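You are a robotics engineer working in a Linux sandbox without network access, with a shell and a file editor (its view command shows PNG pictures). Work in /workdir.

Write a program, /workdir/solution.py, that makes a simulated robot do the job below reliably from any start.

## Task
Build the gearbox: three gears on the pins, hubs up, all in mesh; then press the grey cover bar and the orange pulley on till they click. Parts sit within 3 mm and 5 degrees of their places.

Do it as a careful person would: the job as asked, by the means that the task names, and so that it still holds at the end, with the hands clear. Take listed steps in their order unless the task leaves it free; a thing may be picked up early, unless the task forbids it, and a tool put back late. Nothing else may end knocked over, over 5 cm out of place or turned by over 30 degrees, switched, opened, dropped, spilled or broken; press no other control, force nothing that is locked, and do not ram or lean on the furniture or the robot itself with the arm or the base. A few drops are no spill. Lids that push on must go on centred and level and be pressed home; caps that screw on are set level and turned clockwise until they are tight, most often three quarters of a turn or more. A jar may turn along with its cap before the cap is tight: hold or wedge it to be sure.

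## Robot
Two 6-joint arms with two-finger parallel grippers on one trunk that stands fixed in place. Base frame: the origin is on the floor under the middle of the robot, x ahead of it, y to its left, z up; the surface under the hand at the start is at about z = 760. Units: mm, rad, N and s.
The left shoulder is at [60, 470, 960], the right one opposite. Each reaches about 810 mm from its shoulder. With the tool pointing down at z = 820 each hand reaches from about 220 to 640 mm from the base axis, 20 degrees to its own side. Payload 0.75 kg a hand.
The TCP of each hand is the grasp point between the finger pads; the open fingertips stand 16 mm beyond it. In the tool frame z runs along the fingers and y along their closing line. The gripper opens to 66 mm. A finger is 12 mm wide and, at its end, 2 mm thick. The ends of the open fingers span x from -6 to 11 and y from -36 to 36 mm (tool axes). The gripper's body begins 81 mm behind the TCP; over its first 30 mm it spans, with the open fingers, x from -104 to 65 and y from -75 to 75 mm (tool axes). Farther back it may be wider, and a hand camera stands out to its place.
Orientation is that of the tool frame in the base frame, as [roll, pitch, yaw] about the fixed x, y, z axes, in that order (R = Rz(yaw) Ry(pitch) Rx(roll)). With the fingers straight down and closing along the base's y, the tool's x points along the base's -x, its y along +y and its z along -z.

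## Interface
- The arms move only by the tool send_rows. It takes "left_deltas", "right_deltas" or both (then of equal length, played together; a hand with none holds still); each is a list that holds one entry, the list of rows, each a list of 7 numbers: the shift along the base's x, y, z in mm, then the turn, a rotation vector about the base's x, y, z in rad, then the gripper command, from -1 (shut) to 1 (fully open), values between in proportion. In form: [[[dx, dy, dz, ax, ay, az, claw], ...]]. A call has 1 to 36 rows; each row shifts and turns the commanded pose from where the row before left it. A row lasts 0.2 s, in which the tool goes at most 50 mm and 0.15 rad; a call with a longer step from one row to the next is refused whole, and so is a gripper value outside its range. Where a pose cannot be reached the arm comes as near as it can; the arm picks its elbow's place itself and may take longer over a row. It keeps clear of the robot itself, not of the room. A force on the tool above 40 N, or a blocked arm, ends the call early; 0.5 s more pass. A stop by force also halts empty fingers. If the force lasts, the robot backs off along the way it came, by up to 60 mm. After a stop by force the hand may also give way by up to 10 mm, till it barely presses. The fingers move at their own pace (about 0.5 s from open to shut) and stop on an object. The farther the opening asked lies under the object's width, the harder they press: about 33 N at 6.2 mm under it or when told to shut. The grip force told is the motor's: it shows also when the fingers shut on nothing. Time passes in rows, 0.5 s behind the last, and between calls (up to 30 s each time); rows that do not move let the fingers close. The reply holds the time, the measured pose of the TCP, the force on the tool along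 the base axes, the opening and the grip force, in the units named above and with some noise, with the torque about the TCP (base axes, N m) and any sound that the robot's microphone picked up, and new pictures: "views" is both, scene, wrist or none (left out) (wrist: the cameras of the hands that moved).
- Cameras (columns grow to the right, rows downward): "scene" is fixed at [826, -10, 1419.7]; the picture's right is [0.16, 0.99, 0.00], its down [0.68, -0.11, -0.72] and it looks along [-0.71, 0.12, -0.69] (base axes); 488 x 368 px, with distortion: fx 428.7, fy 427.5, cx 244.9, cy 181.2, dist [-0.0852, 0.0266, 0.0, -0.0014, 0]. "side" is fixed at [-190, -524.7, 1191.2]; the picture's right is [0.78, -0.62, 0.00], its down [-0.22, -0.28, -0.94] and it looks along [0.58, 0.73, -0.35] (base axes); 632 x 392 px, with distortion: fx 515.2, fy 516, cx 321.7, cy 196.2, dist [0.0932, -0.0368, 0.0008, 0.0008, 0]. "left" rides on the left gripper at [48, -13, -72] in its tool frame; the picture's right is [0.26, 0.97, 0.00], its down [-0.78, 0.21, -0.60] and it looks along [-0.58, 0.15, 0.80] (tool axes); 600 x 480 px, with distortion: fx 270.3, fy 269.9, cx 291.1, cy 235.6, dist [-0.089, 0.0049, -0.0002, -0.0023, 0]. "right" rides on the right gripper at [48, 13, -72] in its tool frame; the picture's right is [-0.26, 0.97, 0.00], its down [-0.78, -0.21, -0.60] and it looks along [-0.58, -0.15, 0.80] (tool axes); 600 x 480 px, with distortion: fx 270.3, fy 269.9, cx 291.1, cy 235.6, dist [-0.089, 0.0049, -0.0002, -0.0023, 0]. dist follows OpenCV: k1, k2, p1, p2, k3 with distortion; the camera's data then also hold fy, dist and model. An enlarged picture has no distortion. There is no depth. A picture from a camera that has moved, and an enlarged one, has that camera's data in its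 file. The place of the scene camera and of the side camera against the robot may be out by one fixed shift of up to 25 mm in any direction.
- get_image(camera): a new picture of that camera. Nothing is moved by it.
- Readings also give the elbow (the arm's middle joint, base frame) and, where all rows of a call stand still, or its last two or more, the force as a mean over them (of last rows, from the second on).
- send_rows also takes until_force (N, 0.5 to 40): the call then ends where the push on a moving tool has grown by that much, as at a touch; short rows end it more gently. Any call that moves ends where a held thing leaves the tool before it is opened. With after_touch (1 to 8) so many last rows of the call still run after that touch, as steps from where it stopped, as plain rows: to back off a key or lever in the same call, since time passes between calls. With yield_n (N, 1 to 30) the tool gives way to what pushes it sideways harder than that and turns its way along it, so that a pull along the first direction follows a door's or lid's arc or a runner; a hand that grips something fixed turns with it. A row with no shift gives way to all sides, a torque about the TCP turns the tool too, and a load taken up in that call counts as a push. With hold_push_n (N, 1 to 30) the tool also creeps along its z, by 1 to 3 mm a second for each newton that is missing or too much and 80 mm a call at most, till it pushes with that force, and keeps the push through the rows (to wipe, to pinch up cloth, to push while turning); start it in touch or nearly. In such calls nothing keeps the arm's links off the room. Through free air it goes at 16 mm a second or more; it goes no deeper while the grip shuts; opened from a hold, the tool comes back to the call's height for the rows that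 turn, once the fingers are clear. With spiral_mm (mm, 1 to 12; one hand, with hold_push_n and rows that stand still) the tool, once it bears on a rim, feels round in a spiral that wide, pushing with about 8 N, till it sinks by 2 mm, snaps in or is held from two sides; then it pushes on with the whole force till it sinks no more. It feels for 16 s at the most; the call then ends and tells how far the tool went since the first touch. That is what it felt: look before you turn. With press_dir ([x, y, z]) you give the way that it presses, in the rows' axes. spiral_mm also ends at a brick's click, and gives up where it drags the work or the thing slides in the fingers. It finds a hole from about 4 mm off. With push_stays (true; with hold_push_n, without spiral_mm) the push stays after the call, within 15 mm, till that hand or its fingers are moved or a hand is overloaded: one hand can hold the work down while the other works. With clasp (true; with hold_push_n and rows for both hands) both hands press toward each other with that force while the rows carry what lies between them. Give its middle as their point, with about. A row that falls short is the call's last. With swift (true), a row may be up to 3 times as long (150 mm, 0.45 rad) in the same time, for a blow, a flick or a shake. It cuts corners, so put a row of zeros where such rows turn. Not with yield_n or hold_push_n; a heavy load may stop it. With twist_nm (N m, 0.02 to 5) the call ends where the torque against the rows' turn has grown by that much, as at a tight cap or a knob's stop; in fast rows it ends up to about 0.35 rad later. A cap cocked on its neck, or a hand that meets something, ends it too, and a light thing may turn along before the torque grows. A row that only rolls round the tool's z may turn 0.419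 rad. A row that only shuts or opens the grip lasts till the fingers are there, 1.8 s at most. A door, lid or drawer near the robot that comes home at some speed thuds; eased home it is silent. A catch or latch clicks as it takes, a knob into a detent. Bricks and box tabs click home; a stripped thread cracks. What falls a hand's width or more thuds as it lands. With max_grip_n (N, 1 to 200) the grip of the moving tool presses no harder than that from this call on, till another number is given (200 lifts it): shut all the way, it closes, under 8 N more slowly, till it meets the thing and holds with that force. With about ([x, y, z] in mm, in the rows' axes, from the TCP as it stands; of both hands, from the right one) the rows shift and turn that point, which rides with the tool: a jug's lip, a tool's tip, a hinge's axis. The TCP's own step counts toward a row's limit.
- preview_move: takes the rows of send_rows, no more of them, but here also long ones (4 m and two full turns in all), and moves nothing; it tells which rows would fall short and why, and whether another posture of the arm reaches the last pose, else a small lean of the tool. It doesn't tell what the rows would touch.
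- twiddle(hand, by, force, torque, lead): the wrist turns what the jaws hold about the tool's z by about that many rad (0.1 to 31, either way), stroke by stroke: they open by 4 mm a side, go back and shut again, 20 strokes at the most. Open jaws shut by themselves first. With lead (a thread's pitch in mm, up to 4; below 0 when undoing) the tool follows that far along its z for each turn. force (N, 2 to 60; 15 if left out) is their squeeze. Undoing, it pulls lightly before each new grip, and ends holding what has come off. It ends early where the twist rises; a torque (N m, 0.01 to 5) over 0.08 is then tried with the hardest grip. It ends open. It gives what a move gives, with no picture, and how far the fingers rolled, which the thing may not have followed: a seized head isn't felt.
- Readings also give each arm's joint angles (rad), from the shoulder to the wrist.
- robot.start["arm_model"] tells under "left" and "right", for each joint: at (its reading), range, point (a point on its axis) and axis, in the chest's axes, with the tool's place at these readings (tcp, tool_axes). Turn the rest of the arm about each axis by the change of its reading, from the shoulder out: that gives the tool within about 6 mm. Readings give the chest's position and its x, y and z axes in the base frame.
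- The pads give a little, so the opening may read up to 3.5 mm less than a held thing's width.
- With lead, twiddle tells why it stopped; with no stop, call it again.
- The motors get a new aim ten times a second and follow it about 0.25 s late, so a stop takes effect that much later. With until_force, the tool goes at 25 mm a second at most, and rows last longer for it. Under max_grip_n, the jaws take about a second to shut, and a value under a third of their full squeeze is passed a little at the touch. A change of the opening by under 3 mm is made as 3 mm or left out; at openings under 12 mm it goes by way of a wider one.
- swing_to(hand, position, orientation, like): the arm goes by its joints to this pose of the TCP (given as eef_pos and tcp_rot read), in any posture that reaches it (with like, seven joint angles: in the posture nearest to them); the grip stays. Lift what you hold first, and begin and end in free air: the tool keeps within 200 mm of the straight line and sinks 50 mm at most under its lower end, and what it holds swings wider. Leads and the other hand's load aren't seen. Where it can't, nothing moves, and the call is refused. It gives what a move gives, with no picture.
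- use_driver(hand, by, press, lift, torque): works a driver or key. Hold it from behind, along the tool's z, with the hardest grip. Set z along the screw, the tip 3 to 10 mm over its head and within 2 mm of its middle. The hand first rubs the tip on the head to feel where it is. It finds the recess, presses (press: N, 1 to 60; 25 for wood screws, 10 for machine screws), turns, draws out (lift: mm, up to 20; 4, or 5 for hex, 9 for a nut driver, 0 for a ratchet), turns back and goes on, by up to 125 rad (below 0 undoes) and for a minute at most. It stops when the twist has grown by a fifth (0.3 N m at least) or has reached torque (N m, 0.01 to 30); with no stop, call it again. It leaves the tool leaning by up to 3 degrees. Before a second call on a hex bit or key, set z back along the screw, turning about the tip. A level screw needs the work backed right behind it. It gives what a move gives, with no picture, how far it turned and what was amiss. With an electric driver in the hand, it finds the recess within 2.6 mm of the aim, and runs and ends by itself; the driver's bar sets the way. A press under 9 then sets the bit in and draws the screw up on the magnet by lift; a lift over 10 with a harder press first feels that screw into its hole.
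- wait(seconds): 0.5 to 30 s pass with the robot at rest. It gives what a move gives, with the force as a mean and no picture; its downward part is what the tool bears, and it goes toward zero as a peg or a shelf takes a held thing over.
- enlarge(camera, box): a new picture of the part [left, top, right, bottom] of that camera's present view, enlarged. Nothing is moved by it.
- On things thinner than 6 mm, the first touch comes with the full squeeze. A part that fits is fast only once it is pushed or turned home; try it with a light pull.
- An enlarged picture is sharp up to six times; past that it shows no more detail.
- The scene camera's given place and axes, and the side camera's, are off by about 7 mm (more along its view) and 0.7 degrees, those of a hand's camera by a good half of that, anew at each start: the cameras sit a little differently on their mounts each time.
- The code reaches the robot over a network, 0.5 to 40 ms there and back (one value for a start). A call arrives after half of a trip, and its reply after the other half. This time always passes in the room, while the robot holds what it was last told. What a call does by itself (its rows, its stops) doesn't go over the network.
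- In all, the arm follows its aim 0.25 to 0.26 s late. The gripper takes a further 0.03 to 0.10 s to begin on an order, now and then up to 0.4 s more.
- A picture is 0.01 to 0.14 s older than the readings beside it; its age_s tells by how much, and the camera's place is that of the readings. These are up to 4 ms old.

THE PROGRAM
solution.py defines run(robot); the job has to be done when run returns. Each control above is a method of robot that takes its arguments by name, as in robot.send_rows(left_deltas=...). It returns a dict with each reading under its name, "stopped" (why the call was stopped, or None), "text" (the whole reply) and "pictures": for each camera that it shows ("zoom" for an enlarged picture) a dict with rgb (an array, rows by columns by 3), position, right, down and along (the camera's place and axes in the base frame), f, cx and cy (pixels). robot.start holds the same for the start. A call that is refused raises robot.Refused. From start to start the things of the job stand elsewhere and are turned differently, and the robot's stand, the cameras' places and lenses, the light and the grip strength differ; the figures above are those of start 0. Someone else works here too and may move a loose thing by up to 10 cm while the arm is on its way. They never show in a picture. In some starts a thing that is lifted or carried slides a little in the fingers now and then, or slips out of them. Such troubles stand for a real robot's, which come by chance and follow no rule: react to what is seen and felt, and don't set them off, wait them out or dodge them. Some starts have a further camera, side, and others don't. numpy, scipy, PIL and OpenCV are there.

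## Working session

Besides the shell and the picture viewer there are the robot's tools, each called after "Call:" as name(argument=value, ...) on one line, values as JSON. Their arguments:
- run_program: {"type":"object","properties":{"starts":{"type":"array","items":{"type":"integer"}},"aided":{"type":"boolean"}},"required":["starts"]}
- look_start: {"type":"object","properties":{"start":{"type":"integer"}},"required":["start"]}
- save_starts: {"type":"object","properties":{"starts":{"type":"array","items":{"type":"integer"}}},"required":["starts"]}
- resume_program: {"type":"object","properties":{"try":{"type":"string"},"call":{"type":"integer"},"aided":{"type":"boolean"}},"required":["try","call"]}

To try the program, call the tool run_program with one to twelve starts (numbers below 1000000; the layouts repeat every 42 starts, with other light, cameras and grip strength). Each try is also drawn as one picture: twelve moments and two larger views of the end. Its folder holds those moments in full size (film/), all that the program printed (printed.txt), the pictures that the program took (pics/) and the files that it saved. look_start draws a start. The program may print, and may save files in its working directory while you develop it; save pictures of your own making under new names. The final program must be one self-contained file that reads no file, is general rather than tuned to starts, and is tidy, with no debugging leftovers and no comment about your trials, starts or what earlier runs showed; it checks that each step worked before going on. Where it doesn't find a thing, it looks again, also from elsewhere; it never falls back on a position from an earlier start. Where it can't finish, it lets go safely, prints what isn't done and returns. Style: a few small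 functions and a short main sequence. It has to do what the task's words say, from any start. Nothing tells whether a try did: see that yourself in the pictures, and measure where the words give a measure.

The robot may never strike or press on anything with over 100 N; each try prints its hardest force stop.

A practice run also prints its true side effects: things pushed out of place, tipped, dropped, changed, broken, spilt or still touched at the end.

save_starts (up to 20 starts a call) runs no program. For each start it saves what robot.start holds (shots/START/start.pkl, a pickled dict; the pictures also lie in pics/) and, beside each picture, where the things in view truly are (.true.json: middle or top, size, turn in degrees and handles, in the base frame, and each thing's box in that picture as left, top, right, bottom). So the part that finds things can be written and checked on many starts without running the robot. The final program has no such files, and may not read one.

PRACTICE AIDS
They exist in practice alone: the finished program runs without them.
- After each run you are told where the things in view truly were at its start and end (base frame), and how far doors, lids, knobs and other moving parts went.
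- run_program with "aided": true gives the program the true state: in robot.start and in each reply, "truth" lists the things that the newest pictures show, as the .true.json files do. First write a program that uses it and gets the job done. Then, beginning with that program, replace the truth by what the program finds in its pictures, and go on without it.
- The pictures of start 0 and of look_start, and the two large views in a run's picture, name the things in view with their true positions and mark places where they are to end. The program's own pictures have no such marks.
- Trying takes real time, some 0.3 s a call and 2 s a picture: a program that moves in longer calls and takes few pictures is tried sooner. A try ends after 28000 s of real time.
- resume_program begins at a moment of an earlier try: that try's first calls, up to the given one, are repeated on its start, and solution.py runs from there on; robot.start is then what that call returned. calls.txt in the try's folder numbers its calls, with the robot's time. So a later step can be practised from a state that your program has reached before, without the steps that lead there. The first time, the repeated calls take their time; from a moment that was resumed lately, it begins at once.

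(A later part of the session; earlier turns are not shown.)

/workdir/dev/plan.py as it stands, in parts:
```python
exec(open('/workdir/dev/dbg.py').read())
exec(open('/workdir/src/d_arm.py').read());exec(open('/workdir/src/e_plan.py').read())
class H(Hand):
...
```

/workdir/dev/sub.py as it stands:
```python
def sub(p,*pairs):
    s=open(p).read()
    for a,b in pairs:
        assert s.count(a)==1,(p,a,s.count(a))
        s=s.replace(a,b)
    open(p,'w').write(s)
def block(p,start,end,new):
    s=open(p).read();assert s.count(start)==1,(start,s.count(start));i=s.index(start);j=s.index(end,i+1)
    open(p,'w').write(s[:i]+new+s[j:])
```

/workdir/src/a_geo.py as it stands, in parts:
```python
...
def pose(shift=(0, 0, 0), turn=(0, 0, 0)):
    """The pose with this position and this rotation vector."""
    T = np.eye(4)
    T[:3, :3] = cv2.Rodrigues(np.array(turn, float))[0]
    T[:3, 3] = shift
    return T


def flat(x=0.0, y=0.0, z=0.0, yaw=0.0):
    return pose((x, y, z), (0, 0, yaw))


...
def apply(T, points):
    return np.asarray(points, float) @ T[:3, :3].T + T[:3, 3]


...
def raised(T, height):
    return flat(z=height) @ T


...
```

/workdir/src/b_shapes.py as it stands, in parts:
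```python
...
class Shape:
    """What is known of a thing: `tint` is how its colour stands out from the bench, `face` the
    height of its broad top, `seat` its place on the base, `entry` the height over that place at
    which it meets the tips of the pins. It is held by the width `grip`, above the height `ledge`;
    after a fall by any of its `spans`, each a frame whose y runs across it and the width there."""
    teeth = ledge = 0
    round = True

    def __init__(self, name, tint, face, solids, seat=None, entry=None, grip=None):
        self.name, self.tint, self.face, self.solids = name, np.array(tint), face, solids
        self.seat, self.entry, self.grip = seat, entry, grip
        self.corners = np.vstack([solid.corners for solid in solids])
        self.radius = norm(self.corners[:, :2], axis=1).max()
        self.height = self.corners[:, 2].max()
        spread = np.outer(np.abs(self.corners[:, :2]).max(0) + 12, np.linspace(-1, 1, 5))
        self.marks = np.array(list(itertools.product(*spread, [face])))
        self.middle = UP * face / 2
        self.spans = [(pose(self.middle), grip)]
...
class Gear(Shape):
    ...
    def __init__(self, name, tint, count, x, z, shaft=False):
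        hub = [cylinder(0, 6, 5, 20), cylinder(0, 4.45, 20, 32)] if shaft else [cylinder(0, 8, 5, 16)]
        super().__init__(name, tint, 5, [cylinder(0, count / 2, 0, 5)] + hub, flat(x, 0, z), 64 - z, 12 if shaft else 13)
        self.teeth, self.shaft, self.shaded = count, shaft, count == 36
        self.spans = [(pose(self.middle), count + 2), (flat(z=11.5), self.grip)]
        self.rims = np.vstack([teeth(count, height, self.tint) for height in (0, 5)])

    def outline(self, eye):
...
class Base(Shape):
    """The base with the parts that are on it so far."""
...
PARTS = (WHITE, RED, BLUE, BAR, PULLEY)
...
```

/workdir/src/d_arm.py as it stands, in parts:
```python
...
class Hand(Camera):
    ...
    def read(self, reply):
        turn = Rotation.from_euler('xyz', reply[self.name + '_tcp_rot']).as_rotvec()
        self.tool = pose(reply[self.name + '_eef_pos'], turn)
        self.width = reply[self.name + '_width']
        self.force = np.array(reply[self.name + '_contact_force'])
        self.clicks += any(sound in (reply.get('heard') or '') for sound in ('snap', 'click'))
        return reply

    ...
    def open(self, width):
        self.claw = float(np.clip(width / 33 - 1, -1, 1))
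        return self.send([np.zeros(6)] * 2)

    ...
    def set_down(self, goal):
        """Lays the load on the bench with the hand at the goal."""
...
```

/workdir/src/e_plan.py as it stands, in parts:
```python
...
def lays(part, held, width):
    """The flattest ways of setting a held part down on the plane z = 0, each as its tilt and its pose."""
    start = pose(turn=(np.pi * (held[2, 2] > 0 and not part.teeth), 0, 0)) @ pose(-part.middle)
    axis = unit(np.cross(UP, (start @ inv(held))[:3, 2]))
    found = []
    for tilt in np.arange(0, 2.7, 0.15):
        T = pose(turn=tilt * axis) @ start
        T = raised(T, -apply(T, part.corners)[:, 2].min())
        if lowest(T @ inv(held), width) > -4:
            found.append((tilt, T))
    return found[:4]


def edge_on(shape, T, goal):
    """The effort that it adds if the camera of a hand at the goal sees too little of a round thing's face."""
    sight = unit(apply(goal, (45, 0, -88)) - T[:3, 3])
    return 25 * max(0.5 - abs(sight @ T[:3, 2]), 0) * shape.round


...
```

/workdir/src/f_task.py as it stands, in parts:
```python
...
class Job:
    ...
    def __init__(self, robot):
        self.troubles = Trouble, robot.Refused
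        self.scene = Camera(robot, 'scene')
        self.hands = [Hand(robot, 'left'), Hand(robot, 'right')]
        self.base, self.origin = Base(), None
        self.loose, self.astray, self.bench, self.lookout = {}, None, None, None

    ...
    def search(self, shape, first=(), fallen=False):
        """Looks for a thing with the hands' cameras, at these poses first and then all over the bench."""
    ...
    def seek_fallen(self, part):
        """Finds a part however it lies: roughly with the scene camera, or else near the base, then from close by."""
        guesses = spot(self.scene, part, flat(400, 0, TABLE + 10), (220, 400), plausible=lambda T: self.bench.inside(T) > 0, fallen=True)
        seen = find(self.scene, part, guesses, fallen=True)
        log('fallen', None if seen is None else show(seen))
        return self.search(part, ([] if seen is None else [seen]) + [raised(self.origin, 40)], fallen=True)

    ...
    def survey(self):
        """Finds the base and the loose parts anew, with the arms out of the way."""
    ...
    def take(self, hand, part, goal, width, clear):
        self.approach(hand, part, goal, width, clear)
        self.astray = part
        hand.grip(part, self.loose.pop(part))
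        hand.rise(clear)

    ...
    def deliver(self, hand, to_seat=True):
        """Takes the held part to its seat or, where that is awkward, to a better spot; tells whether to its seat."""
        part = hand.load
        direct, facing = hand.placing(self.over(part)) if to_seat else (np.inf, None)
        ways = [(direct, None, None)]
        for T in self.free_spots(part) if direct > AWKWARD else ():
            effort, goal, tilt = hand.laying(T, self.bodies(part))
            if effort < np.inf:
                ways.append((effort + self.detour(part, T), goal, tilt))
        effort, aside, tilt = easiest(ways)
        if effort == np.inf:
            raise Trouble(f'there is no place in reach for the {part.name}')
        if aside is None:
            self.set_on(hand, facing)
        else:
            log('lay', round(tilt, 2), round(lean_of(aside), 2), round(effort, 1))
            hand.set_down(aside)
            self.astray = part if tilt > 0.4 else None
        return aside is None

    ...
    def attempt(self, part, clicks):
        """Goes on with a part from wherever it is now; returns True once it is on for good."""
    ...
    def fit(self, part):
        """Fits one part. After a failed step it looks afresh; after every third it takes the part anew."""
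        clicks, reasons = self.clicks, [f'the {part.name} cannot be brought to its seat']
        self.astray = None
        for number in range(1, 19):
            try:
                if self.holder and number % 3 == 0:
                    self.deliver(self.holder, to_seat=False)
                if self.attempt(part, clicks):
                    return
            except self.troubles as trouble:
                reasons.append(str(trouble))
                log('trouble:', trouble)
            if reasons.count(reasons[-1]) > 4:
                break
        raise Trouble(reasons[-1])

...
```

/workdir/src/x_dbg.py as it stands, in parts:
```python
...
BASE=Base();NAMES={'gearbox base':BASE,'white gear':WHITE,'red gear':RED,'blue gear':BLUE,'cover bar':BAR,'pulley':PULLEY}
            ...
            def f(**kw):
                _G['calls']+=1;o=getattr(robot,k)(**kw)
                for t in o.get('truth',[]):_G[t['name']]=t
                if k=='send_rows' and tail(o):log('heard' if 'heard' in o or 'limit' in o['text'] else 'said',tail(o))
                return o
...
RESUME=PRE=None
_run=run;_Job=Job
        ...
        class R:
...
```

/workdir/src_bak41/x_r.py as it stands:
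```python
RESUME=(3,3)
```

```bash
cd /workdir && cat src/x_dbg.py && cat src/x_r.py && cat mk.sh mv.sh && cat dev/dbg.py && cat src/x_col.py && ls runs | tail -60 && df -h /workdir | tail -1
```

```text
import pickle
np.set_printoptions(suppress=True,linewidth=200,precision=2)
BASE=Base();NAMES={'gearbox base':BASE,'white gear':WHITE,'red gear':RED,'blue gear':BLUE,'cover bar':BAR,'pulley':PULLEY}
def truths(o): return {NAMES[t['name']]:flat(*t['centre'][:2],t['foot_top_z'][0],np.radians(t['yaw'])) for t in o.get('truth',[]) if t['name'] in NAMES}
_n=[0]
def snap(view,items,text='',sc=1.3):
    im=cv2.resize(view.image[:,:,::-1].clip(0,255).astype(np.uint8),None,fx=sc,fy=sc,interpolation=cv2.INTER_CUBIC)
    def P(p):return tuple(int(x) for x in ((np.clip(p,-3000,3000)+.5)*sc-.5)*16)
    for T,sol in view.blockers:
        for s in sol:cv2.polylines(im,[cv2.convexHull(np.array([P(p) for p in view.pixels(apply(T,s.corners))]))],True,(255,255,0),1,cv2.LINE_AA,4)
    for sh,T in items:
        eye=apply(inv(T),view.eye);E=sh.edges(eye);E=E[view.shows(apply(T,E[:,:3]))]
        if len(E)==0:continue
        pl,w=match(view,T,E,.3);W=apply(T,E[:,:3]);ok=(np.abs((pl*(W-view.eye)).sum(1))<.12+.7*view.grain(T[:3,3]))&(w>.3)
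        for p,o in zip(view.pixels(W),ok):cv2.circle(im,P(p),14,(0,255,0) if o else (255,0,255),-1,cv2.LINE_AA,4)
    cv2.putText(im,text,(4,36),0,.55,(0,255,255),1)
    cv2.imwrite(f'd{_n[0]:03d}.jpg',im);_n[0]+=1
def show(T): return f'{T[:3,3]} {np.degrees(turn_of(T))}'
def tail(o):
    L=[l for l in o['text'].split('\n') if not l.startswith(('left','right','chest','t:','stops so far')) and l.strip()]
    return ' / '.join(L).replace('; the commanded pose is now the measured one','').replace('(the readings are from after the stop)','')[:260]

STOP=False
_q=[];_G={}
def log(kind,*a):
    if kind=='watch':
        hand,job,rel=a;B=job.origin;r=flat(yaw=yaw_of(B)-hand.bearing(B[:3,3]))[:3,:3]@rel[:3,3]
        a=('rel',r.round(1),np.degrees(rel[:2,2]).round(1),f'yaw {np.degrees(yaw_of(rel)):.1f} F',hand.force)
        t,b=_G.get(hand.load.name),_G.get('gearbox base')
        if t and b:
            e=np.array(t['centre'])-UP*t['size'][2]/2-apply(flat(*b['centre'][:2],760,np.radians(b['yaw']))@hand.load.seat,(0,0,0))
            a+=('true',(flat(yaw=-hand.bearing(B[:3,3]))[:3,:3]@e).round(1),t['tilt'])
    with open('log.txt','a') as f:print(f'c{_G["calls"]} #{_n[0]-1}',kind,*a,'q',' '.join(f'{q:.2f}' for q in _q[-8:]),file=f)
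    if kind in('trouble:','heard'):print(f'c{_G["calls"]} #{_n[0]-1}',*a)
    _q.clear()
def keep(view,shape,T0,T,q,kind):
    pickle.dump(dict(jpg=cv2.imencode('.jpg',view.raw,[1,97])[1],f=view.f,c=view.c,pose=view.pose,blockers=[(B,[s.corners for s in S]) for B,S in view.blockers],name=shape.name,parts=len(getattr(shape,'parts',())),T0=T0,T=T,q=q,kind=kind),open(f'k{_n[0]:03d}.pkl','wb'))
    snap(view,[(shape,T)],f'{kind} {shape.name} {q:.2f}',1);_q.append(q)
_init=View.__init__
def _vinit(s,p):
    _init(s,p);s.raw=np.ascontiguousarray(p['rgb'])
    if 'dist' in p:s.raw=cv2.undistort(s.raw,np.array([[s.f[0],0,s.c[0]],[0,s.f[1],s.c[1]],[0,0,1]]),np.array(p['dist'],float))
View.__init__=_vinit
_measure,_follow=measure,follow
def measure(view,shape,T):
    r=_measure(view,shape,T)
    if not _G.get('in'):keep(view,shape,T,*r,'measure')
    return r
def follow(view,shape,T,*a):
    _G['in']=1
    try:r=_follow(view,shape,T,*a);keep(view,shape,T,r,fit(view,shape.edges,r,[.3],[100]*3)[1],'follow');return r
    except Trouble:keep(view,shape,T,T,0,'lost');raise
    finally:_G['in']=0
def debug_start(robot,job):
    _G['calls']=0
    class P:
        start=robot.start;Refused=robot.Refused
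        def __getattr__(s,k):
            def f(**kw):
                _G['calls']+=1;o=getattr(robot,k)(**kw)
                for t in o.get('truth',[]):_G[t['name']]=t
                if k=='send_rows' and tail(o):log('heard' if 'heard' in o or 'limit' in o['text'] else 'said',tail(o))
                return o
            return f
    for c in [job.scene]+job.hands:c.robot=P()

RESUME=PRE=None
_run=run;_Job=Job
def run(robot):
    global Job
    if 'arm_model' not in robot.start or RESUME is not None:
        st=dict(PRE(robot) if PRE else robot.start);st['pictures']={c:robot.get_image(camera=c)['pictures'][c] for c in('scene','left','right')}
        st['arm_model']={h:{'point':[0,[60,y,0]]} for h,y in(('left',470),('right',-470))};st['chest position']=[0,0,960]
        class R:
            start=st;Refused=robot.Refused
            def __getattr__(s,k):return getattr(robot,k)
        def Job(r):
            j=_Job(r);j.base=Base(PARTS[:RESUME[0]]);f=j.fit;j.fit=lambda p:RESUME[1]<=PARTS.index(p)<=(RESUME+(9,))[2] and f(p);return j
        return _run(R())
    return _run(robot)
RESUME=(0,0)
#!/bin/sh
cd /workdir/src; cat [a-w]_*.py "$@" > ../solution.py; python3 -m py_compile ../solution.py
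#!/bin/sh
# mv.sh run[_start] cols scale n...
d=$(ls -d runs/$1*|head -1);c=$2;s=$3;shift 3;f=""
for n in "$@"; do f="$f $d/d$(printf %03d $n).jpg"; done
python3 m.py v/a.png $c $f && python3 -c "
import cv2;i=cv2.imread('v/a.png');cv2.imwrite('v/a.png',cv2.resize(i,None,fx=$s,fy=$s,interpolation=cv2.INTER_AREA))"
import json,pickle,glob,time,sys
exec(open('/workdir/src/a_geo.py').read());exec(open('/workdir/src/b_shapes.py').read());exec(open('/workdir/src/c_vision.py').read())
np.set_printoptions(suppress=True,linewidth=200,precision=2)
BASE=Base();NAMES={'gearbox base':BASE,'white gear':WHITE,'red gear':RED,'blue gear':BLUE,'cover bar':BAR,'pulley':PULLEY}
def loadpic(f):
    c=json.load(open(f.replace('.png','.json')));c['rgb']=cv2.imread(f)[:,:,::-1];return c
def truth(s):
    T={}
    for f in glob.glob(f'/workdir/shots/{s}/pics/*.true.json'):
        for t in json.load(open(f))['things']:
            if t['name'] in NAMES:T[NAMES[t['name']]]=flat(*t['centre'][:2],760,np.radians(t['yaw']))
    return T
def draw(view,items,sc=1.5,text=''):
    im=cv2.resize(view.image[:,:,::-1].clip(0,255).astype(np.uint8),None,fx=sc,fy=sc,interpolation=cv2.INTER_CUBIC)
    def P(p):return tuple(int(x) for x in ((np.clip(p,-3000,3000)+.5)*sc-.5)*16)
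    for T,sol in view.blockers:
        for s in sol:cv2.polylines(im,[cv2.convexHull(np.array([P(p) for p in view.pixels(apply(T,s.corners))]))],True,(255,255,0),1,cv2.LINE_AA,4)
    for sh,T in items:
        eye=apply(inv(T),view.eye);E=sh.edges(eye);E=E[view.shows(apply(T,E[:,:3]))]
        if len(E)==0:continue
        pl,w=match(view,T,E,.3);W=apply(T,E[:,:3]);ok=(np.abs((pl*(W-view.eye)).sum(1))<.12+.7*view.grain(T[:3,3]))&(w>.3)
        for p,o in zip(view.pixels(W),ok):cv2.circle(im,P(p),14,(0,255,0) if o else (255,0,255),-1,cv2.LINE_AA,4)
    cv2.putText(im,text,(4,16),0,.55,(0,255,255),1)
    return im
def sheet(ims,cols,f='/workdir/v/a.png'):
    H=max(i.shape[0] for i in ims);W=max(i.shape[1] for i in ims);L=[np.pad(i,((0,H-i.shape[0]),(0,W-i.shape[1]),(0,0))) for i in ims]
    while len(L)%cols:L.append(L[0]*0)
    cv2.imwrite(f,np.vstack([np.hstack(L[i:i+cols]) for i in range(0,len(L),cols)]))
def loadk(f):
    k=pickle.load(open(f,'rb'));v=View.__new__(View);rgb=cv2.imdecode(k['jpg'],1)
    v.f,v.c,v.pose=k['f'],k['c'],k['pose'];v.image=cv2.GaussianBlur(rgb.astype(np.float32),(0,0),.7);v.size=np.array(rgb.shape[1::-1])
    v.blockers=[(B,[Solid(c) for c in S]) for B,S in k['blockers']]
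    sh=Base(PARTS[:k['parts']]) if k['name']=='base' else {p.name:p for p in PARTS}[k['name']]
    return v,sh,k
def K(run,n):return loadk(glob.glob(f'/workdir/runs/{run:03d}_*/k{n:03d}.pkl')[0])
def K(run,n):
    g=f'{run:03d}_*' if isinstance(run,int) else run
    return loadk(glob.glob(f'/workdir/runs/{g}/k{n:03d}.pkl')[0])
def sigma(v,sh,T,pt):
    E=sh.edges(apply(inv(T),v.eye));E=E[v.shows(apply(T,E[:,:3]))];pl,w=match(v,T,E,.3);P=apply(T,E[:,:3]);c=apply(T,pt)
    w=w/(1+((pl*(P-v.eye)).sum(1)/.15)**2)
    J=np.c_[np.cross(P-c,pl),pl];C=inv(J.T@(J*w[:,None])+1e-9*np.eye(6))*.5**2;s=np.sqrt(np.diag(C));return len(E),np.degrees(s[:3]),s[3:]
def run(robot):
    job=Job(robot);debug_start(robot,job);rng=np.random.default_rng(int(abs(robot.start['left_eef_pos'][0])*1000+abs(robot.start['right_eef_pos'][1])*10))
    for h in job.hands:h.find_fingertips()
    first=int(rng.choice([0,1,1,2,2,3,3,4]));n=[0]
    for p in PARTS[:first]:job.fit(p)
    def truth(part):
        for c in('scene','left','right'):
            o=job.scene.robot.enlarge(camera=c,box=[0,0,400,300]) if 0 else job.scene.robot.get_image(camera=c)
            L=[t for t in o['truth'] if t['name']==part.name]
            if L:return L[0]
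    def store(v,part,t,kind):
        pickle.dump(dict(jpg=cv2.imencode('.jpg',v.raw,[1,97])[1],f=v.f,c=v.c,pose=v.pose,blockers=[(B,[s.corners for s in S]) for B,S in v.blockers],name=part.name,parts=first,truth=t,origin=job.origin,kind=kind,shift=job.scene.shift,call=call),open(f'z{n[0]:02d}_{kind}.pkl','wb'))
    for part in PARTS[first:]:
        for trial in range(4):
            try:
                while True:
                    job.survey()
                    if part not in job.loose and not job.is_seated(part) and part not in job.loose:raise Trouble('gone')
                    job.base=Base(PARTS[:first])
                    if part not in job.loose:raise Trouble('seated')
                    job.pick(part);h=job.holder;e,facing=h.placing(job.over(part))
                    if e<12:break
                    job.deliver(h,to_seat=False)
                with suppress(Trouble):job.origin=job.inspect(job.base,on_bench(job.origin),h,h.lean,facing)
                clear=8+(BLUE.seat[2,3]+BLUE.height-part.seat[2,3] if part is BAR else part.entry)
                up=rng.uniform(0,30) if rng.random()<.75 else rng.uniform(30,70)
                g=pose((*rng.normal(0,7+up/8,2),0))@h.carrying(job.origin@raised(part.seat,clear+up+(0 if part is PARTS[first] else 8)),facing)
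                h.travel(raised(g,20));h.land(g);h.learn(g);h.land(g);h.load=None;h.open(part.grip+20);h.rise(40);job.park();call=_G['calls']
                t=truth(part);rel=apply(inv(on_bench(job.origin)),t['centre']).round() if t else None
                print('drop',part.name,'on',first,f'c{call} up {up:.0f}',rel,t and t['tilt'])
                if not t:break
                if t['tilt']<4 and t['foot_top_z'][0]<762:continue
                T=flat(*t['centre'][:2],t['centre'][2]-part.height/2,np.radians(t['yaw']));c=np.array(t['centre'])
                box=c+np.array(list(itertools.product((-1,1),repeat=3)))*part.radius*.8
                store(job.scene.view(),part,t,'full');store(job.scene.zoom(box,10),part,t,'zoom')
                h,lean,facing=job.stance(c+60*UP)
                with suppress(Trouble):job.origin=job.inspect(job.base,on_bench(job.origin),h,lean,facing)
                for i,turn in enumerate((0,.8*h.side)):
                    h.travel(viewpoint(h,part,T,lean,facing+turn));store(h.view(),part,t,f'hand{i}');store(h.zoom(box,10),part,t,f'hzoom{i}')
                n[0]+=1;break
            except job.troubles as e:
                print('skip',part.name,e)
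                if job.holder:job.deliver(job.holder,to_seat=False)
                else:break
    job.park()
019_start0
020_start0
021_start0
022_start0
023_start1
023_start2
023_start3
023_start4
024_start1
024_start2
024_start3
024_start4
025_start1
026_start1
027_start4
028_start10
028_start5
028_start6
028_start7
028_start8
028_start9
029_start12
029_start14
029_start17
029_start20
029_start22
029_start24
029_start27
029_start28
029_start30
029_start31
030_start28
031_start28
032_start28
033_start30
034_start30
035_start27
036_start27
037_start27
038_start27
039_start27
040_start27
041_start11
041_start12
041_start13
041_start15
041_start16
041_start18
041_start19
041_start21
041_start23
041_start24
042_start1
042_start2
042_start3
042_start4
042_start5
042_start6
042_start7
042_start9
/dev/vda        252G  5.4G   76G   7% /
```

```bash
cd /workdir && python3 - <<'E'
exec(open('dev/sub.py').read())
sub('src/x_dbg.py',("RESUME=PRE=None","RESUME=PRE=None;ASTRAY=True"),
("j=_Job(r);j.base=Base(PARTS[:RESUME[0]]);f=j.fit;","j=_Job(r);j.base=Base(PARTS[:RESUME[0]]);f=j.fit;at=j.attempt\n            def attempt(p,c):\n                j.attempt=at\n                if ASTRAY:j.survey();j.astray=p;j.loose.pop(p,0)\n                return at(p,c)\n            j.attempt=attempt;"))
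E
echo 'RESUME=(0,0,0)' > src/x_r.py; ./mk.sh x_dbg.py x_r.py; cat dev/sub.py; ls runs/041_start16 | head -5; ls runs/041_start16 | tail -8
```

```text
def sub(p,*pairs):
    s=open(p).read()
    for a,b in pairs:
        assert s.count(a)==1,(p,a,s.count(a))
        s=s.replace(a,b)
    open(p,'w').write(s)
def block(p,start,end,new):
    s=open(p).read();assert s.count(start)==1,(start,s.count(start));i=s.index(start);j=s.index(end,i+1)
    open(p,'w').write(s[:i]+new+s[j:])
calls.txt
d000.jpg
d001.jpg
d002.jpg
d003.jpg
k328.pkl
k329.pkl
k330.pkl
k331.pkl
log.txt
pics
printed.txt
solution.py
```

Call:
resume_program(try="041_start16", call=55, aided=true)

```text
start 16: the program crashed; ended at 147 s after 51 calls; force stops 0; side effects: none; picture: runs/043_start16/film.png
truly, at the start (base frame, mm): gearbox base middle [389.0, -7.0, 794.0], turned -95.0 degrees; white gear middle [478.0, -94.0, 768.0], turned 23.0 degrees; red gear middle [474.0, 96.0, 768.0], turned -3.0 degrees; blue gear middle [404.0, 177.0, 776.0], turned 70.0 degrees; cover bar middle [313.0, 51.0, 764.0], turned -91.0 degrees; pulley middle [378.0, -189.0, 766.0], turned -138.0 degrees; tester contact spring middle [571.0, 232.0, 785.0], slid to -0.0 (shut 0.0, open 2.0); test button middle [576.0, 188.0, 780.0], slid to -0.0 (shut 0.0, open 2.0); green practice board middle [545.0, 15.0, 774.0], turned -90.0 degrees; steel board holder middle [545.0, 15.0, 767.0], turned -90.0 degrees; yellow battery tester middle [595.0, 205.0, 774.0], turned -94.0 degrees
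truly, at the end (base frame, mm): gearbox base middle [389.0, -7.0, 794.0], turned -95.0 degrees; white gear middle [380.0, -20.0, 800.0], turned -151.0 degrees; red gear middle [474.0, 96.0, 768.0], turned -3.0 degrees; blue gear middle [404.0, 177.0, 776.0], turned 70.0 degrees; cover bar middle [313.0, 51.0, 764.0], turned -91.0 degrees; pulley middle [378.0, -189.0, 766.0], turned -138.0 degrees; green practice board middle [545.0, 15.0, 774.0], turned -90.0 degrees; steel board holder middle [545.0, 15.0, 767.0], turned -90.0 degrees; soldering iron middle [611.0, -106.0, 799.0], turned -90.0 degrees; soldering iron rest middle [610.0, -90.0, 783.0], turned -90.0 degrees; second bay contact spring middle [627.0, 46.0, 791.0], slid to -0.0 (shut 0.0, open 2.0); first bay contact spring middle [626.0, 80.0, 791.0], slid to -0.0 (shut 0.0, open 2.0); test button middle [576.0, 188.0, 780.0], slid to -0.0 (shut 0.0, open 2.0); white battery charger middle [670.0, 65.0, 777.0], turned -88.0 degrees; tester contact spring middle [571.0, 232.0, 785.0], slid to -0.0 (shut 0.0, open 2.0); yellow battery tester middle [595.0, 205.0, 774.0], turned -94.0 degrees
truly, parts that move: tester contact spring slides from 0 (shut) to 2 (open) mm: -0 at the start, -0 to -0 on the way, -0 at the end; test button slides from 0 (shut) to 2 (open) mm: -0 at the start, -0 to -0 on the way, -0 at the end; servo dial turns from 0 (shut) to 180 (open) degrees: 0 at the start, 0 to 0 on the way, 0 at the end; yellow bell button slides from 0 (shut) to 2 (open) mm: -0 at the start, -0 to -0 on the way, -0 at the end; board power switch slides from 0 (shut) to 12 (open) mm: 0 at the start, 0 to 0 on the way, 0 at the end; top desk drawer slides from 0 (shut) to 360 (open) mm: 0 at the start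, 0 to 0 on the way, 0 at the end; second bay contact spring slides from 0 (shut) to 2 (open) mm: -0 at the start, -0 to -0 on the way, -0 at the end; first bay contact spring slides from 0 (shut) to 2 (open) mm: -0 at the start, -0 to -0 on the way, -0 at the end
Traceback (most recent call last):
  File "solution.py", line 1566, in run
    return _run(R())
  File "solution.py", line 1476, in run
    job.fit(left[0])
    ~~~~~~~^^^^^^^^^
  File "solution.py", line 1565, in <lambda>
    j.attempt=attempt;j.fit=lambda p:RESUME[1]<=PARTS.index(p)<=(RESUME+(9,))[2] and f(p);return j
                                                                                     ~^^^
  File "solution.py", line 1451, in fit
    if self.attempt(part, clicks):
       ~~~~~~~~~~~~^^^^^^^^^^^^^^
  File "solution.py", line 1564, in attempt
    return at(p,c)
  File "solution.py", line 1427, in attempt
    if part in self.loose and not self.pick(part):
                                  ~~~~~~~~~^^^^^^
  File "solution.py", line 1271, in pick
    effort, hand, goal, width = best_hold(self.hands, part, T, self.bodies(part))
                                ~~~~~~~~~^^^^^^^^^^^^^^^^^^^^^^^^^^^^^^^^^^^^^^^^
  File "solution.py", line 1022, in best_hold
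    for tilt, _ in lays(part, inv(hold), width)[:gap > 1.5]:
                   ~~~~~~~~~~~~~~~~~~~~~~~~~~~~^^^^^^^^^^^^
TypeError: slice indices must be integers or None or have an __index__ method
```

```bash
cd /workdir && python3 - <<'E'
exec(open('dev/sub.py').read())
sub('src/e_plan.py',("""            for tilt, _ in lays(part, inv(hold), width)[:gap > 1.5]:
                aside = norm(hold[:2, 3]) / 20
                ways.append((effort + 6 * tilt + max(10 - gap, 0) + aside + edge_on(part, T, goal), hand, goal, width))
""","""            effort += max(10 - gap, 0) + norm(hold[:2, 3]) / 20 + edge_on(part, T, goal)
            if gap > 1.5:
                ways += [(effort + 6 * tilt, hand, goal, width) for tilt, _ in lays(part, inv(hold), width)]
"""))
E
./mk.sh x_dbg.py x_r.py; cat runs/043_start16/log.txt; ls runs/043_start16/d*.jpg | wc -l
```

```text
c2 #-1 fingers 370 0.95 [ 4.4  2.7 18.2] q 
c4 #-1 fingers 370 0.95 [ 7.8  2.4 14.7] q 
c28 #12 survey [386.52 -15.73 760.  ] [ -0.    -0.   -94.45] None [470.  87. 758.] [400. 169. 760.] [312.  43. 762.] [ 375. -198.  758.] q 0.17 0.14 0.08 0.13 0.92 0.89 0.95 0.96
c34 #17 survey [387.36 -15.91 760.  ] [ -0.    -0.   -94.62] [470.  87. 758.] [400. 169. 760.] [312.  43. 762.] [ 375. -198.  758.] q 0.65 0.95 0.92 0.95 0.95
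c41 #37 fallen [381.52 -33.09 809.29] [-128.93  -38.43   -6.78] q 0.59 0.78 0.42 0.49 0.29 0.24 0.32 0.37
c48 #47 found white gear [376.59 -32.68 807.65] [-134.94   -4.14    7.98] [376.59 -32.68 807.65] [-134.94   -4.14    7.98] q 0.54 0.23 0.35 0.20 0.33 0.25 0.37 0.25
48
```

Call:
resume_program(try="041_start16", call=55, aided=true)

```text
start 16: the program ran to its end; ended at 663 s after 290 calls; force stops 0; side effects: none; picture: runs/044_start16/film.png
truly, at the start (base frame, mm): gearbox base middle [389.0, -7.0, 794.0], turned -95.0 degrees; white gear middle [478.0, -94.0, 768.0], turned 23.0 degrees; red gear middle [474.0, 96.0, 768.0], turned -3.0 degrees; blue gear middle [404.0, 177.0, 776.0], turned 70.0 degrees; cover bar middle [313.0, 51.0, 764.0], turned -91.0 degrees; pulley middle [378.0, -189.0, 766.0], turned -138.0 degrees; tester contact spring middle [571.0, 232.0, 785.0], slid to -0.0 (shut 0.0, open 2.0); test button middle [576.0, 188.0, 780.0], slid to -0.0 (shut 0.0, open 2.0); green practice board middle [545.0, 15.0, 774.0], turned -90.0 degrees; steel board holder middle [545.0, 15.0, 767.0], turned -90.0 degrees; yellow battery tester middle [595.0, 205.0, 774.0], turned -94.0 degrees
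truly, at the end (base frame, mm): gearbox base middle [389.0, -8.0, 794.0], turned -95.0 degrees; white gear middle [391.0, 20.0, 800.0], turned -49.0 degrees; red gear middle [474.0, 96.0, 768.0], turned -3.0 degrees; blue gear middle [404.0, 177.0, 776.0], turned 70.0 degrees; cover bar middle [313.0, 51.0, 764.0], turned -91.0 degrees; pulley middle [378.0, -189.0, 766.0], turned -138.0 degrees; empty white reel middle [485.0, -545.0, 772.0], turned -70.0 degrees; tester contact spring middle [571.0, 232.0, 785.0], slid to -0.0 (shut 0.0, open 2.0); servo dial middle [603.0, 419.0, 790.0], turned to 0.0 degrees (shut 0.0, open 180.0); yellow bell button middle [602.0, 373.0, 779.0], slid to -0.0 (shut 0.0, open 2.0); test button middle [576.0, 188.0, 780.0], slid to -0.0 (shut 0.0, open 2.0); board power switch middle [591.0, 507.0, 782.0], slid to 0.0 (shut 0.0, open 12.0); top desk drawer middle [435.0, -469.0, 618.0], slid to 0.0 (shut 0.0, open 360.0); yellow battery tester middle [595.0, 205.0, 774.0], turned -94.0 degrees; mug middle [580.0, -620.0, 807.0], turned -120.0 degrees
truly, parts that move: tester contact spring slides from 0 (shut) to 2 (open) mm: -0 at the start, -0 to -0 on the way, -0 at the end; test button slides from 0 (shut) to 2 (open) mm: -0 at the start, -0 to -0 on the way, -0 at the end; servo dial turns from 0 (shut) to 180 (open) degrees: 0 at the start, 0 to 0 on the way, 0 at the end; yellow bell button slides from 0 (shut) to 2 (open) mm: -0 at the start, -0 to -0 on the way, -0 at the end; board power switch slides from 0 (shut) to 12 (open) mm: 0 at the start, 0 to 0 on the way, 0 at the end; top desk drawer slides from 0 (shut) to 360 (open) mm: 0 at the start, 0 to 0 on the way, 0 at the end; motor switch slides from 0 (shut)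 to 12 (open) mm: 0 at the start, 0 to 0 on the way, 0 at the end; second bay contact spring slides from 0 (shut) to 2 (open) mm: -0 at the start, -0 to -0 on the way, -0 at the end
```

```bash
cd /workdir && cut -c1-200 runs/044_start16/log.txt
```

```text
c2 #-1 fingers 370 0.95 [ 4.5  2.6 18.4] q 
c4 #-1 fingers 370 0.95 [ 7.7  2.2 14.3] q 
c28 #12 survey [386.33 -15.82 760.  ] [ -0.    -0.   -94.45] None [470.  87. 758.] [400. 169. 760.] [312.  43. 762.] [ 375. -198.  758.] q 0.14 0.14 0.06 0.17 0.94 0.88 0.95 0.95
c34 #17 survey [386.27 -15.84 760.  ] [ -0.    -0.   -94.45] [470.  87. 758.] [400. 169. 760.] [312.  43. 762.] [ 375. -198.  758.] q 0.70 0.94 0.94 0.95 0.95
c44 #64 fallen [385.49 -31.86 813.96] [ 71.82 -53.83  13.49] q 0.13 0.09 0.11 0.09 0.09 0.09 0.09 0.10
c55 #110 found white gear [376.29 -32.75 807.43] [-117.99   76.9    40.63] [376.29 -32.75 807.43] [-117.99   76.9    40.63] q 0.06 0.05 0.04 0.05 0.03 0.05 0.03 0.04
c55 #110 hold 10.311239372760037 q 
c55 #110 plan white gear right 0.02 0.8 50 q 
c61 #112 settle 44 [  0.7   2.7 -43.5] [0.2 2.  3.6] q 0.75 0.68
c63 #113 settle 9.6 [ -1.    0.4 -10.5] [1.1 1.6 2.1] q 0.66
c65 #114 settle 0 [ 1.1 -0.4  0.4] [0.7 1.6 2.7] q 0.70
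c68 #115 lay 1.65 0.68 14.7 q 0.71
c71 #115 down [ 428.59 -151.15  778.17] [-64.64  72.13  40.06] [-7.2 -5.3 11. ] q 
c81 #120 survey [387.72 -15.83 760.  ] [ -0.    -0.   -94.64] [470.  87. 758.] [400. 169. 760.] [312.  43. 762.] [ 375. -198.  758.] q 0.67 0.93 0.93 0.98 0.94
c87 #123 fallen [ 437.34 -135.27  777.62] [-179.45    2.96    0.71] q 0.72 0.00 0.92
c92 #128 found white gear [ 431.2  -129.79  778.1 ] [-100.34  148.39    0.68] [ 431.2  -129.79  776.13] [-100.34  148.39    0.68] q 0.35 0.52 0.36 0.82 0.94
c92 #128 hold 12.619132072951505 q 
c92 #128 plan white gear right -0.53 -1.4 50 q 
c100 #131 settle 44 [ 22.8   4.9 -38.9] [1.8 0.4 2.3] q 0.12 0.93 0.93
c102 #132 settle 9.6 [ 6.2 -1.1 -7.7] [-1.4 -1.7  2.3] q 0.95
c104 #133 settle 0 [ 2.   1.4 -0.7] [1.2 0.4 2.4] q 0.95
c106 #134 settle 0 [ 0.2  1.  -0.8] [-0.6  0.1  3.2] q 0.95
c109 #135 lay 1.8 0.81 16.1 q 0.88
c113 #135 down [ 298.04 -153.14  775.06] [-102.76   -6.75  -10.09] [-1.9 -2.7  3.2] q 
c122 #140 survey [387.74 -15.82 760.  ] [ -0.    -0.   -94.64] [470.  87. 758.] [400. 169. 760.] [312.  43. 762.] [ 375. -198.  758.] q 0.67 0.93 0.92 0.98 0.96
c128 #145 fallen [ 290.6  -136.72  779.28] [-179.23    9.66    1.  ] q 0.73 0.00 0.65 0.76 0.91
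c133 #147 found white gear [ 285.22 -138.56  769.73] [  80.71 -159.32    1.52] [ 285.22 -138.56  776.23] [  80.71 -159.32    1.52] q 0.38 0.92
c133 #147 hold 12.372580236859308 q 
c133 #147 plan white gear right -0.29 -0.0 50 q 
c139 #149 settle 44 [ 12.7   2.3 -43.4] [-0.2  0.9  1.9] q 0.90 0.93
c141 #150 settle 9.6 [ 4.  -0.8 -8.5] [0.3 1.5 2.3] q 0.90
c143 #151 settle 0 [ 0.8 -0.8  0.5] [0.7 1.5 3.5] q 0.95
c146 #152 lay 2.1 0.77 18.2 q 0.76
c150 #152 down [ 336.66 -151.98  771.66] [  8.96 120.36  -8.93] [-2.5 -3.2  2.8] q 
c159 #157 survey [387.61 -15.88 760.  ] [ -0.    -0.   -94.59] [470.  87. 758.] [400. 169. 760.] [312.  43. 762.] [ 375. -198.  758.] q 0.68 0.94 0.93 0.98 0.95
c169 #204 fallen None q 0.10 0.12 0.12 0.10 0.09 0.10 0.09 0.08
c206 #343 found white gear [ 327.74 -150.07  780.83] [164.74  -1.13  67.12] [ 327.74 -150.07  777.03] [164.74  -1.13  67.12] q 0.05 0.04 0.04 0.01 0.02 0.06 0.05 0.97
c206 #343 hold 8.098676377739151 q 
c206 #343 plan white gear right -0.54 -1.0 50 q 
c214 #346 settle 44 [ 23.3  13.2 -37.2] [1.4 1.7 2.6] q 0.18 0.96 0.95
c216 #347 settle 9.6 [ 7.  -0.3 -7.3] [-1.4 -1.6  2.1] q 0.94
c218 #348 settle 0 [0.2 0.3 0. ] [-2.2 -1.5  1.6] q 0.94
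c221 #349 lay 1.05 0.79 11.6 q 0.89
c225 #349 down [ 299.75 -136.58  770.67] [-45.85 -52.02 -99.08] [-1.7 -2.3  5.2] q 
c234 #354 survey [387.58 -15.89 760.  ] [ -0.   -0.  -94.6] [470.  87. 758.] [400. 169. 760.] [312.  43. 762.] [ 375. -198.  758.] q 0.68 0.93 0.93 0.98 0.96
c241 #374 fallen [ 293.58 -151.8   763.1 ] [0.55 0.61 1.71] q 0.80 0.68 0.52 0.40 0.34 0.32 0.29 0.31
c246 #383 found white gear [ 286.92 -152.43  754.1 ] [-0.57  0.56  0.82] [ 286.92 -152.43  760.  ] [0.   0.   0.82] q 0.88 0.43 0.56 0.78 0.48 0.75 0.48 0.89
c246 #383 plan white gear right 0.3 1.0 29 q 
c252 #385 settle 28.0 [-12.5  -1.7 -27.4] [0.5 1.4 2. ] q 0.88 0.95
c254 #386 settle 6.4 [-0.5 -0.  -6.6] [0.5 1.8 2.7] q 0.94
c256 #387 settle 0 [ 1.1 -1.  -0.4] [-0.2  1.1  2.2] q 0.91
c264 #391 watch rel [-0.8  1.4 49.6] [ 1.4 -0.3] yaw 47.7 F [1.2 0.9 2.3] true [-1.6  0.6 49. ] 1 q 0.76 0.85 0.74 0.76
c267 #393 watch rel [-0.3  1.7 43.4] [ 0.2 -0.6] yaw 47.6 F [-1.   0.6  2. ] true [-0.8  1.2 43. ] 1 q 0.70 0.70
c267 #393 settle 8 [-0.8  1.8 -3.3] [-1.   0.6  2. ] q 
c270 #395 watch rel [-0.8 -0.7 38.9] [ 0.4 -0.6] yaw 48.0 F [1.5 0.9 2.5] true [-1.2 -1.6 38. ] 1 q 0.71 0.79
c270 #395 settle 0 [ 1.1 -0.6  0.8] [1.5 0.9 2.5] q 
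c273 #397 watch rel [-0.  -0.1 26.5] [ 1.1 -0.4] yaw 47.9 F [0.7 1.5 2.1] true [-0.4 -1.  26. ] 2 q 0.73 0.74
c276 #399 watch rel [ 0.1 -0.  12.3] [ 1.  -0.4] yaw 48.0 F [-0.1  1.7  3. ] true [-0.4 -1.  12. ] 2 q 0.64 0.78
c279 #401 watch rel [-0.  -0.1  0.2] [ 0.9 -0.7] yaw 48.3 F [0.8 1.6 5.2] true [ 0.4 -0.4  0. ] 2 q 0.68 0.74
c286 #403 placed white gear [-0.03 -0.13  0.86] [-0.16  0.15 -1.66] q 0.74 0.84
```

View /workdir/runs/044_start16/film.png

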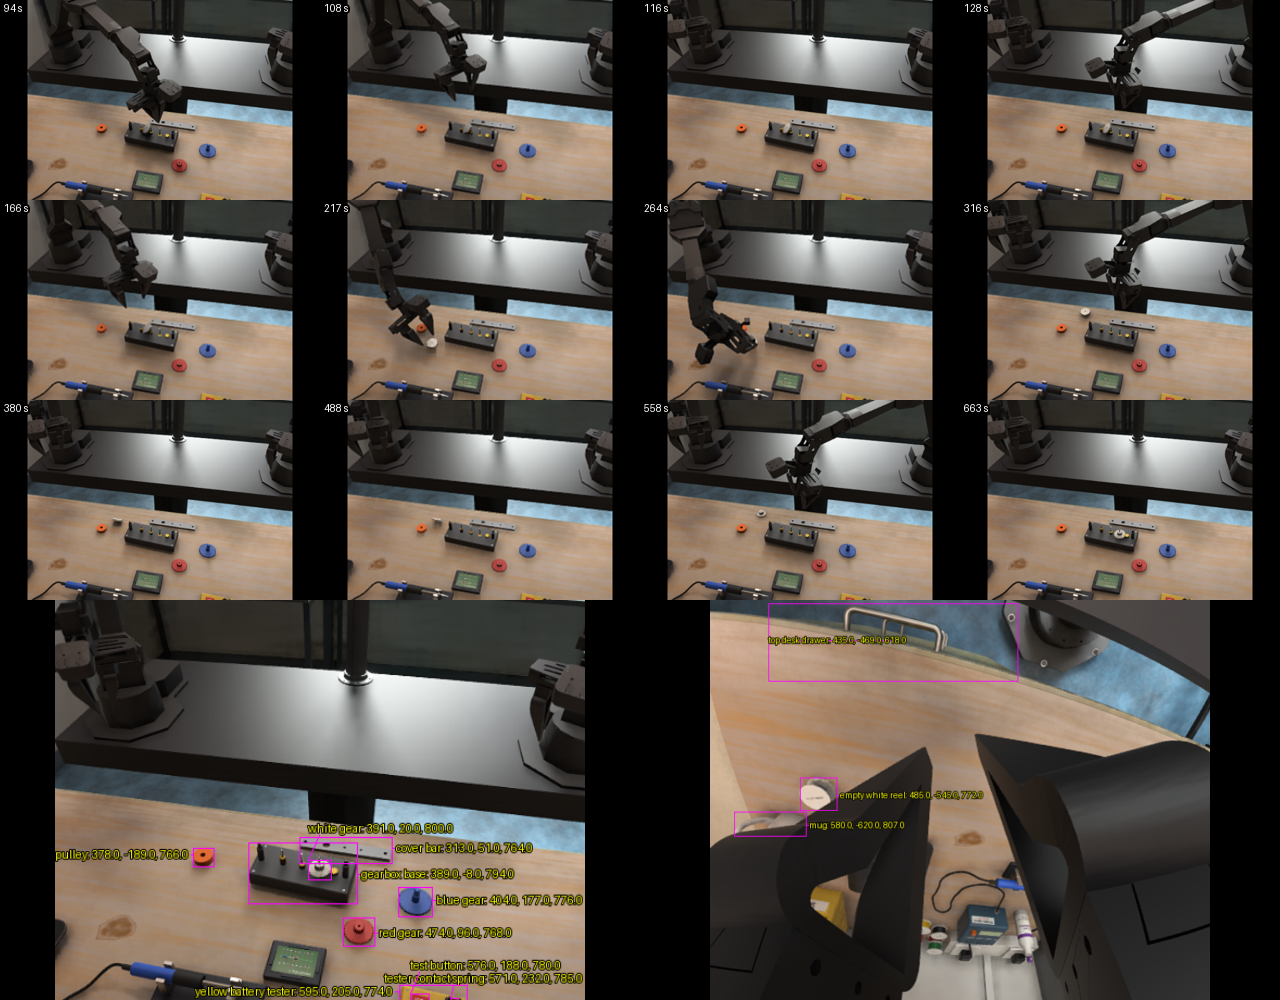

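```bash
cd /workdir && python3 - <<'E'
exec(open('dev/sub.py').read())
sub('src/b_shapes.py',("""    after a fall by any of its `spans`, each a frame whose y runs across it and the width there.\"\"\"
    teeth = ledge = 0
    round = True
""","""    after a fall by any of its `spans`, each a frame whose y runs across it and the width there.
    Let go on the bench at one of its `tilts`, it comes to lie flat or stays as it is.\"\"\"
    teeth = ledge = 0
    round = True
    tilts = tuple(np.linspace(0, 1.3, 11))
"""),
("""        self.spans = [(pose(self.middle), count + 2), (flat(z=11.5), self.grip)]
""","""        self.spans = [(pose(self.middle), count + 2), (flat(z=11.5), self.grip)]
        self.tilts += (np.pi - np.arctan2(self.height - 5, count / 2 - hub[-1].corners[0, 0]),)  # on its rim and its hub
"""))
sub('src/e_plan.py',("for tilt in np.arange(0, 2.7, 0.15):","for tilt in part.tilts:"))
sub('src/f_task.py',
("""    where they were found; the one that is `astray` has been taken up and may be anywhere since.\"\"\"""",
"""    where they were found; the one that is `astray` has been taken up and was bound for `target`.\"\"\""""),
("self.loose, self.astray, self.bench, self.lookout = {}, None, None, None","self.loose, self.astray, self.target, self.bench, self.lookout = {}, None, None, None, None"),
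("""roughly with the scene camera, or else near the base, then from close by.""","""roughly with the scene camera, or where it was bound for, then from close by."""),
("""        return self.search(part, ([] if seen is None else [seen]) + [raised(self.origin, 40)], fallen=True)""",
"""        return self.search(part, [T for T in (seen, self.target, raised(self.origin, 40)) if T is not None], fallen=True)"""),
("""            hand.set_down(aside)
""","""            self.target = aside @ hand.held
            hand.set_down(aside)
"""),
("""        self.astray = part
        hand.grip""","""        self.astray, self.target = part, None
        hand.grip"""),
("""        self.astray = None
        for number""","""        self.astray = self.target = None
        for number"""))
block('src/x_dbg.py',"        def Job(r):","    return _run(robot)","""        global RESUME
        if RESUME=='auto':
            L={t['name']:t for c in('left','right','scene') for t in robot.get_image(camera=c)['truth']};L={NAMES[k]:t for k,t in L.items() if k in NAMES}
            B=flat(*L[BASE]['centre'][:2],760,np.radians(L[BASE]['yaw']));n=0
            while n<5 and PARTS[n] in L and norm(apply(B@PARTS[n].seat,(0,0,PARTS[n].height/2))-L[PARTS[n]]['centre'])<3 and L[PARTS[n]]['tilt']<5:n+=1
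            bad=[i for i,p in enumerate(PARTS) if i>=n and p in L and(L[p]['tilt']>4 or L[p]['foot_top_z'][0]>762)]
            RESUME=(n,bad[-1],bad[-1]) if bad else (n,n,n);print('auto',RESUME,[(i,L[PARTS[i]]['tilt']) for i in bad])
        def Job(r):
            j=_Job(r);j.base=Base(PARTS[:RESUME[0]]);f=j.fit;at=j.attempt
            def attempt(p,c):
                j.attempt=at
                if ASTRAY:j.survey();j.astray=p;j.loose.pop(p,0)
                return at(p,c)
            j.attempt=attempt;j.fit=lambda p:RESUME[1]<=PARTS.index(p)<=(RESUME+(9,))[2] and f(p)
            if RESUME[0]!=RESUME[1]:
                j.is_seated=lambda p:False
                def stop(h,facing):print('HELD FOR SEAT',h.load.name,_G[h.load.name]['tilt']);raise SystemExit
                j.set_on=stop
            return j
        try:return _run(R())
        except SystemExit:return
""")
sub('src/x_dbg.py',("    global Job\n","    global Job,RESUME\n"),("        global RESUME\n",""))
E
echo "RESUME='auto'" > src/x_r.py; ./mk.sh x_dbg.py x_r.py; python3 -c "
exec(open('dev/dbg.py').read())
print([np.degrees(p.tilts[-1]) for p in PARTS])"
```

```text
[np.float64(132.27368900609375), np.float64(141.84277341263095), np.float64(128.59505265382165), np.float64(74.48451336700703), np.float64(74.48451336700703)]
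```

Call:
resume_program(try="042_start7", call=99, aided=true)

```text
start 7: the program ran to its end; ended at 589 s after 230 calls; force stops 0; side effects: none; picture: runs/045_start7/film.png
truly, at the start (base frame, mm): gearbox base middle [393.0, -41.0, 794.0], turned -90.0 degrees; white gear middle [339.0, -285.0, 768.0], turned 40.0 degrees; red gear middle [456.0, 123.0, 768.0], turned -50.0 degrees; blue gear middle [392.0, 220.0, 776.0], turned -105.0 degrees; cover bar middle [278.0, 48.0, 764.0], turned 106.0 degrees; pulley middle [317.0, -204.0, 766.0], turned -98.0 degrees; tester contact spring middle [521.0, 182.0, 785.0], slid to -0.0 (shut 0.0, open 2.0); test button middle [526.0, 138.0, 780.0], slid to -0.0 (shut 0.0, open 2.0); yellow battery tester middle [545.0, 155.0, 774.0], turned -94.0 degrees; yellow bell button middle [552.0, 323.0, 779.0], slid to -0.0 (shut 0.0, open 2.0); servo dial middle [553.0, 369.0, 790.0], turned to 0.0 degrees (shut 0.0, open 180.0); first bay contact spring middle [576.0, 30.0, 791.0], slid to -0.0 (shut 0.0, open 2.0); yellow propeller middle [650.0, 270.0, 806.0], turned to -0.0 degrees (shut 0.0, open 360.0); green practice board middle [495.0, -35.0, 774.0], turned -90.0 degrees; motor switch middle [543.0, 419.0, 782.0], slid to 0.0 (shut 0.0, open 12.0); steel board holder middle [495.0, -35.0, 767.0], turned -90.0 degrees
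truly, at the end (base frame, mm): gearbox base middle [393.0, -41.0, 794.0], turned -90.0 degrees; white gear middle [393.0, -13.0, 800.0], turned 57.0 degrees; red gear middle [393.0, -42.0, 807.0], turned -90.0 degrees; blue gear middle [392.0, 220.0, 776.0], turned -105.0 degrees; cover bar middle [278.0, 48.0, 764.0], turned 106.0 degrees; pulley middle [317.0, -204.0, 766.0], turned -98.0 degrees; motor switch middle [543.0, 419.0, 782.0], slid to 0.0 (shut 0.0, open 12.0); servo dial middle [553.0, 369.0, 790.0], turned to 0.0 degrees (shut 0.0, open 180.0); board power switch middle [541.0, 457.0, 782.0], slid to 0.0 (shut 0.0, open 12.0); empty white reel middle [435.0, -595.0, 772.0], turned -70.0 degrees; yellow bell button middle [552.0, 323.0, 779.0], slid to -0.0 (shut 0.0, open 2.0); tester contact spring middle [521.0, 182.0, 785.0], slid to -0.0 (shut 0.0, open 2.0); soldering iron middle [561.0, -156.0, 799.0], turned -90.0 degrees; experiment board middle [600.0, 360.0, 780.0], turned -87.0 degrees; test button middle [526.0, 138.0, 780.0], slid to -0.0 (shut 0.0, open 2.0); yellow battery tester middle [545.0, 155.0, 774.0], turned -94.0 degrees
truly, parts that move: tester contact spring slides from 0 (shut) to 2 (open) mm: -0 at the start, -0 to -0 on the way, -0 at the end; test button slides from 0 (shut) to 2 (open) mm: -0 at the start, -0 to -0 on the way, -0 at the end; yellow bell button slides from 0 (shut) to 2 (open) mm: -0 at the start, -0 to -0 on the way, -0 at the end; servo dial turns from 0 (shut) to 180 (open) degrees: 0 at the start, 0 to 0 on the way, 0 at the end; first bay contact spring slides from 0 (shut) to 2 (open) mm: -0 at the start, -0 to -0 on the way, -0 at the end; yellow propeller turns from 0 (shut) to 360 (open)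 degrees: -0 at the start, -0 to -0 on the way, -0 at the end; motor switch slides from 0 (shut) to 12 (open) mm: 0 at the start, 0 to 0 on the way, 0 at the end; board power switch slides from 0 (shut) to 12 (open) mm: 0 at the start, 0 to 0 on the way, 0 at the end
auto (1, 1, 1) [(1, 180)]
c73 #132 the red gear is not in the hand
```

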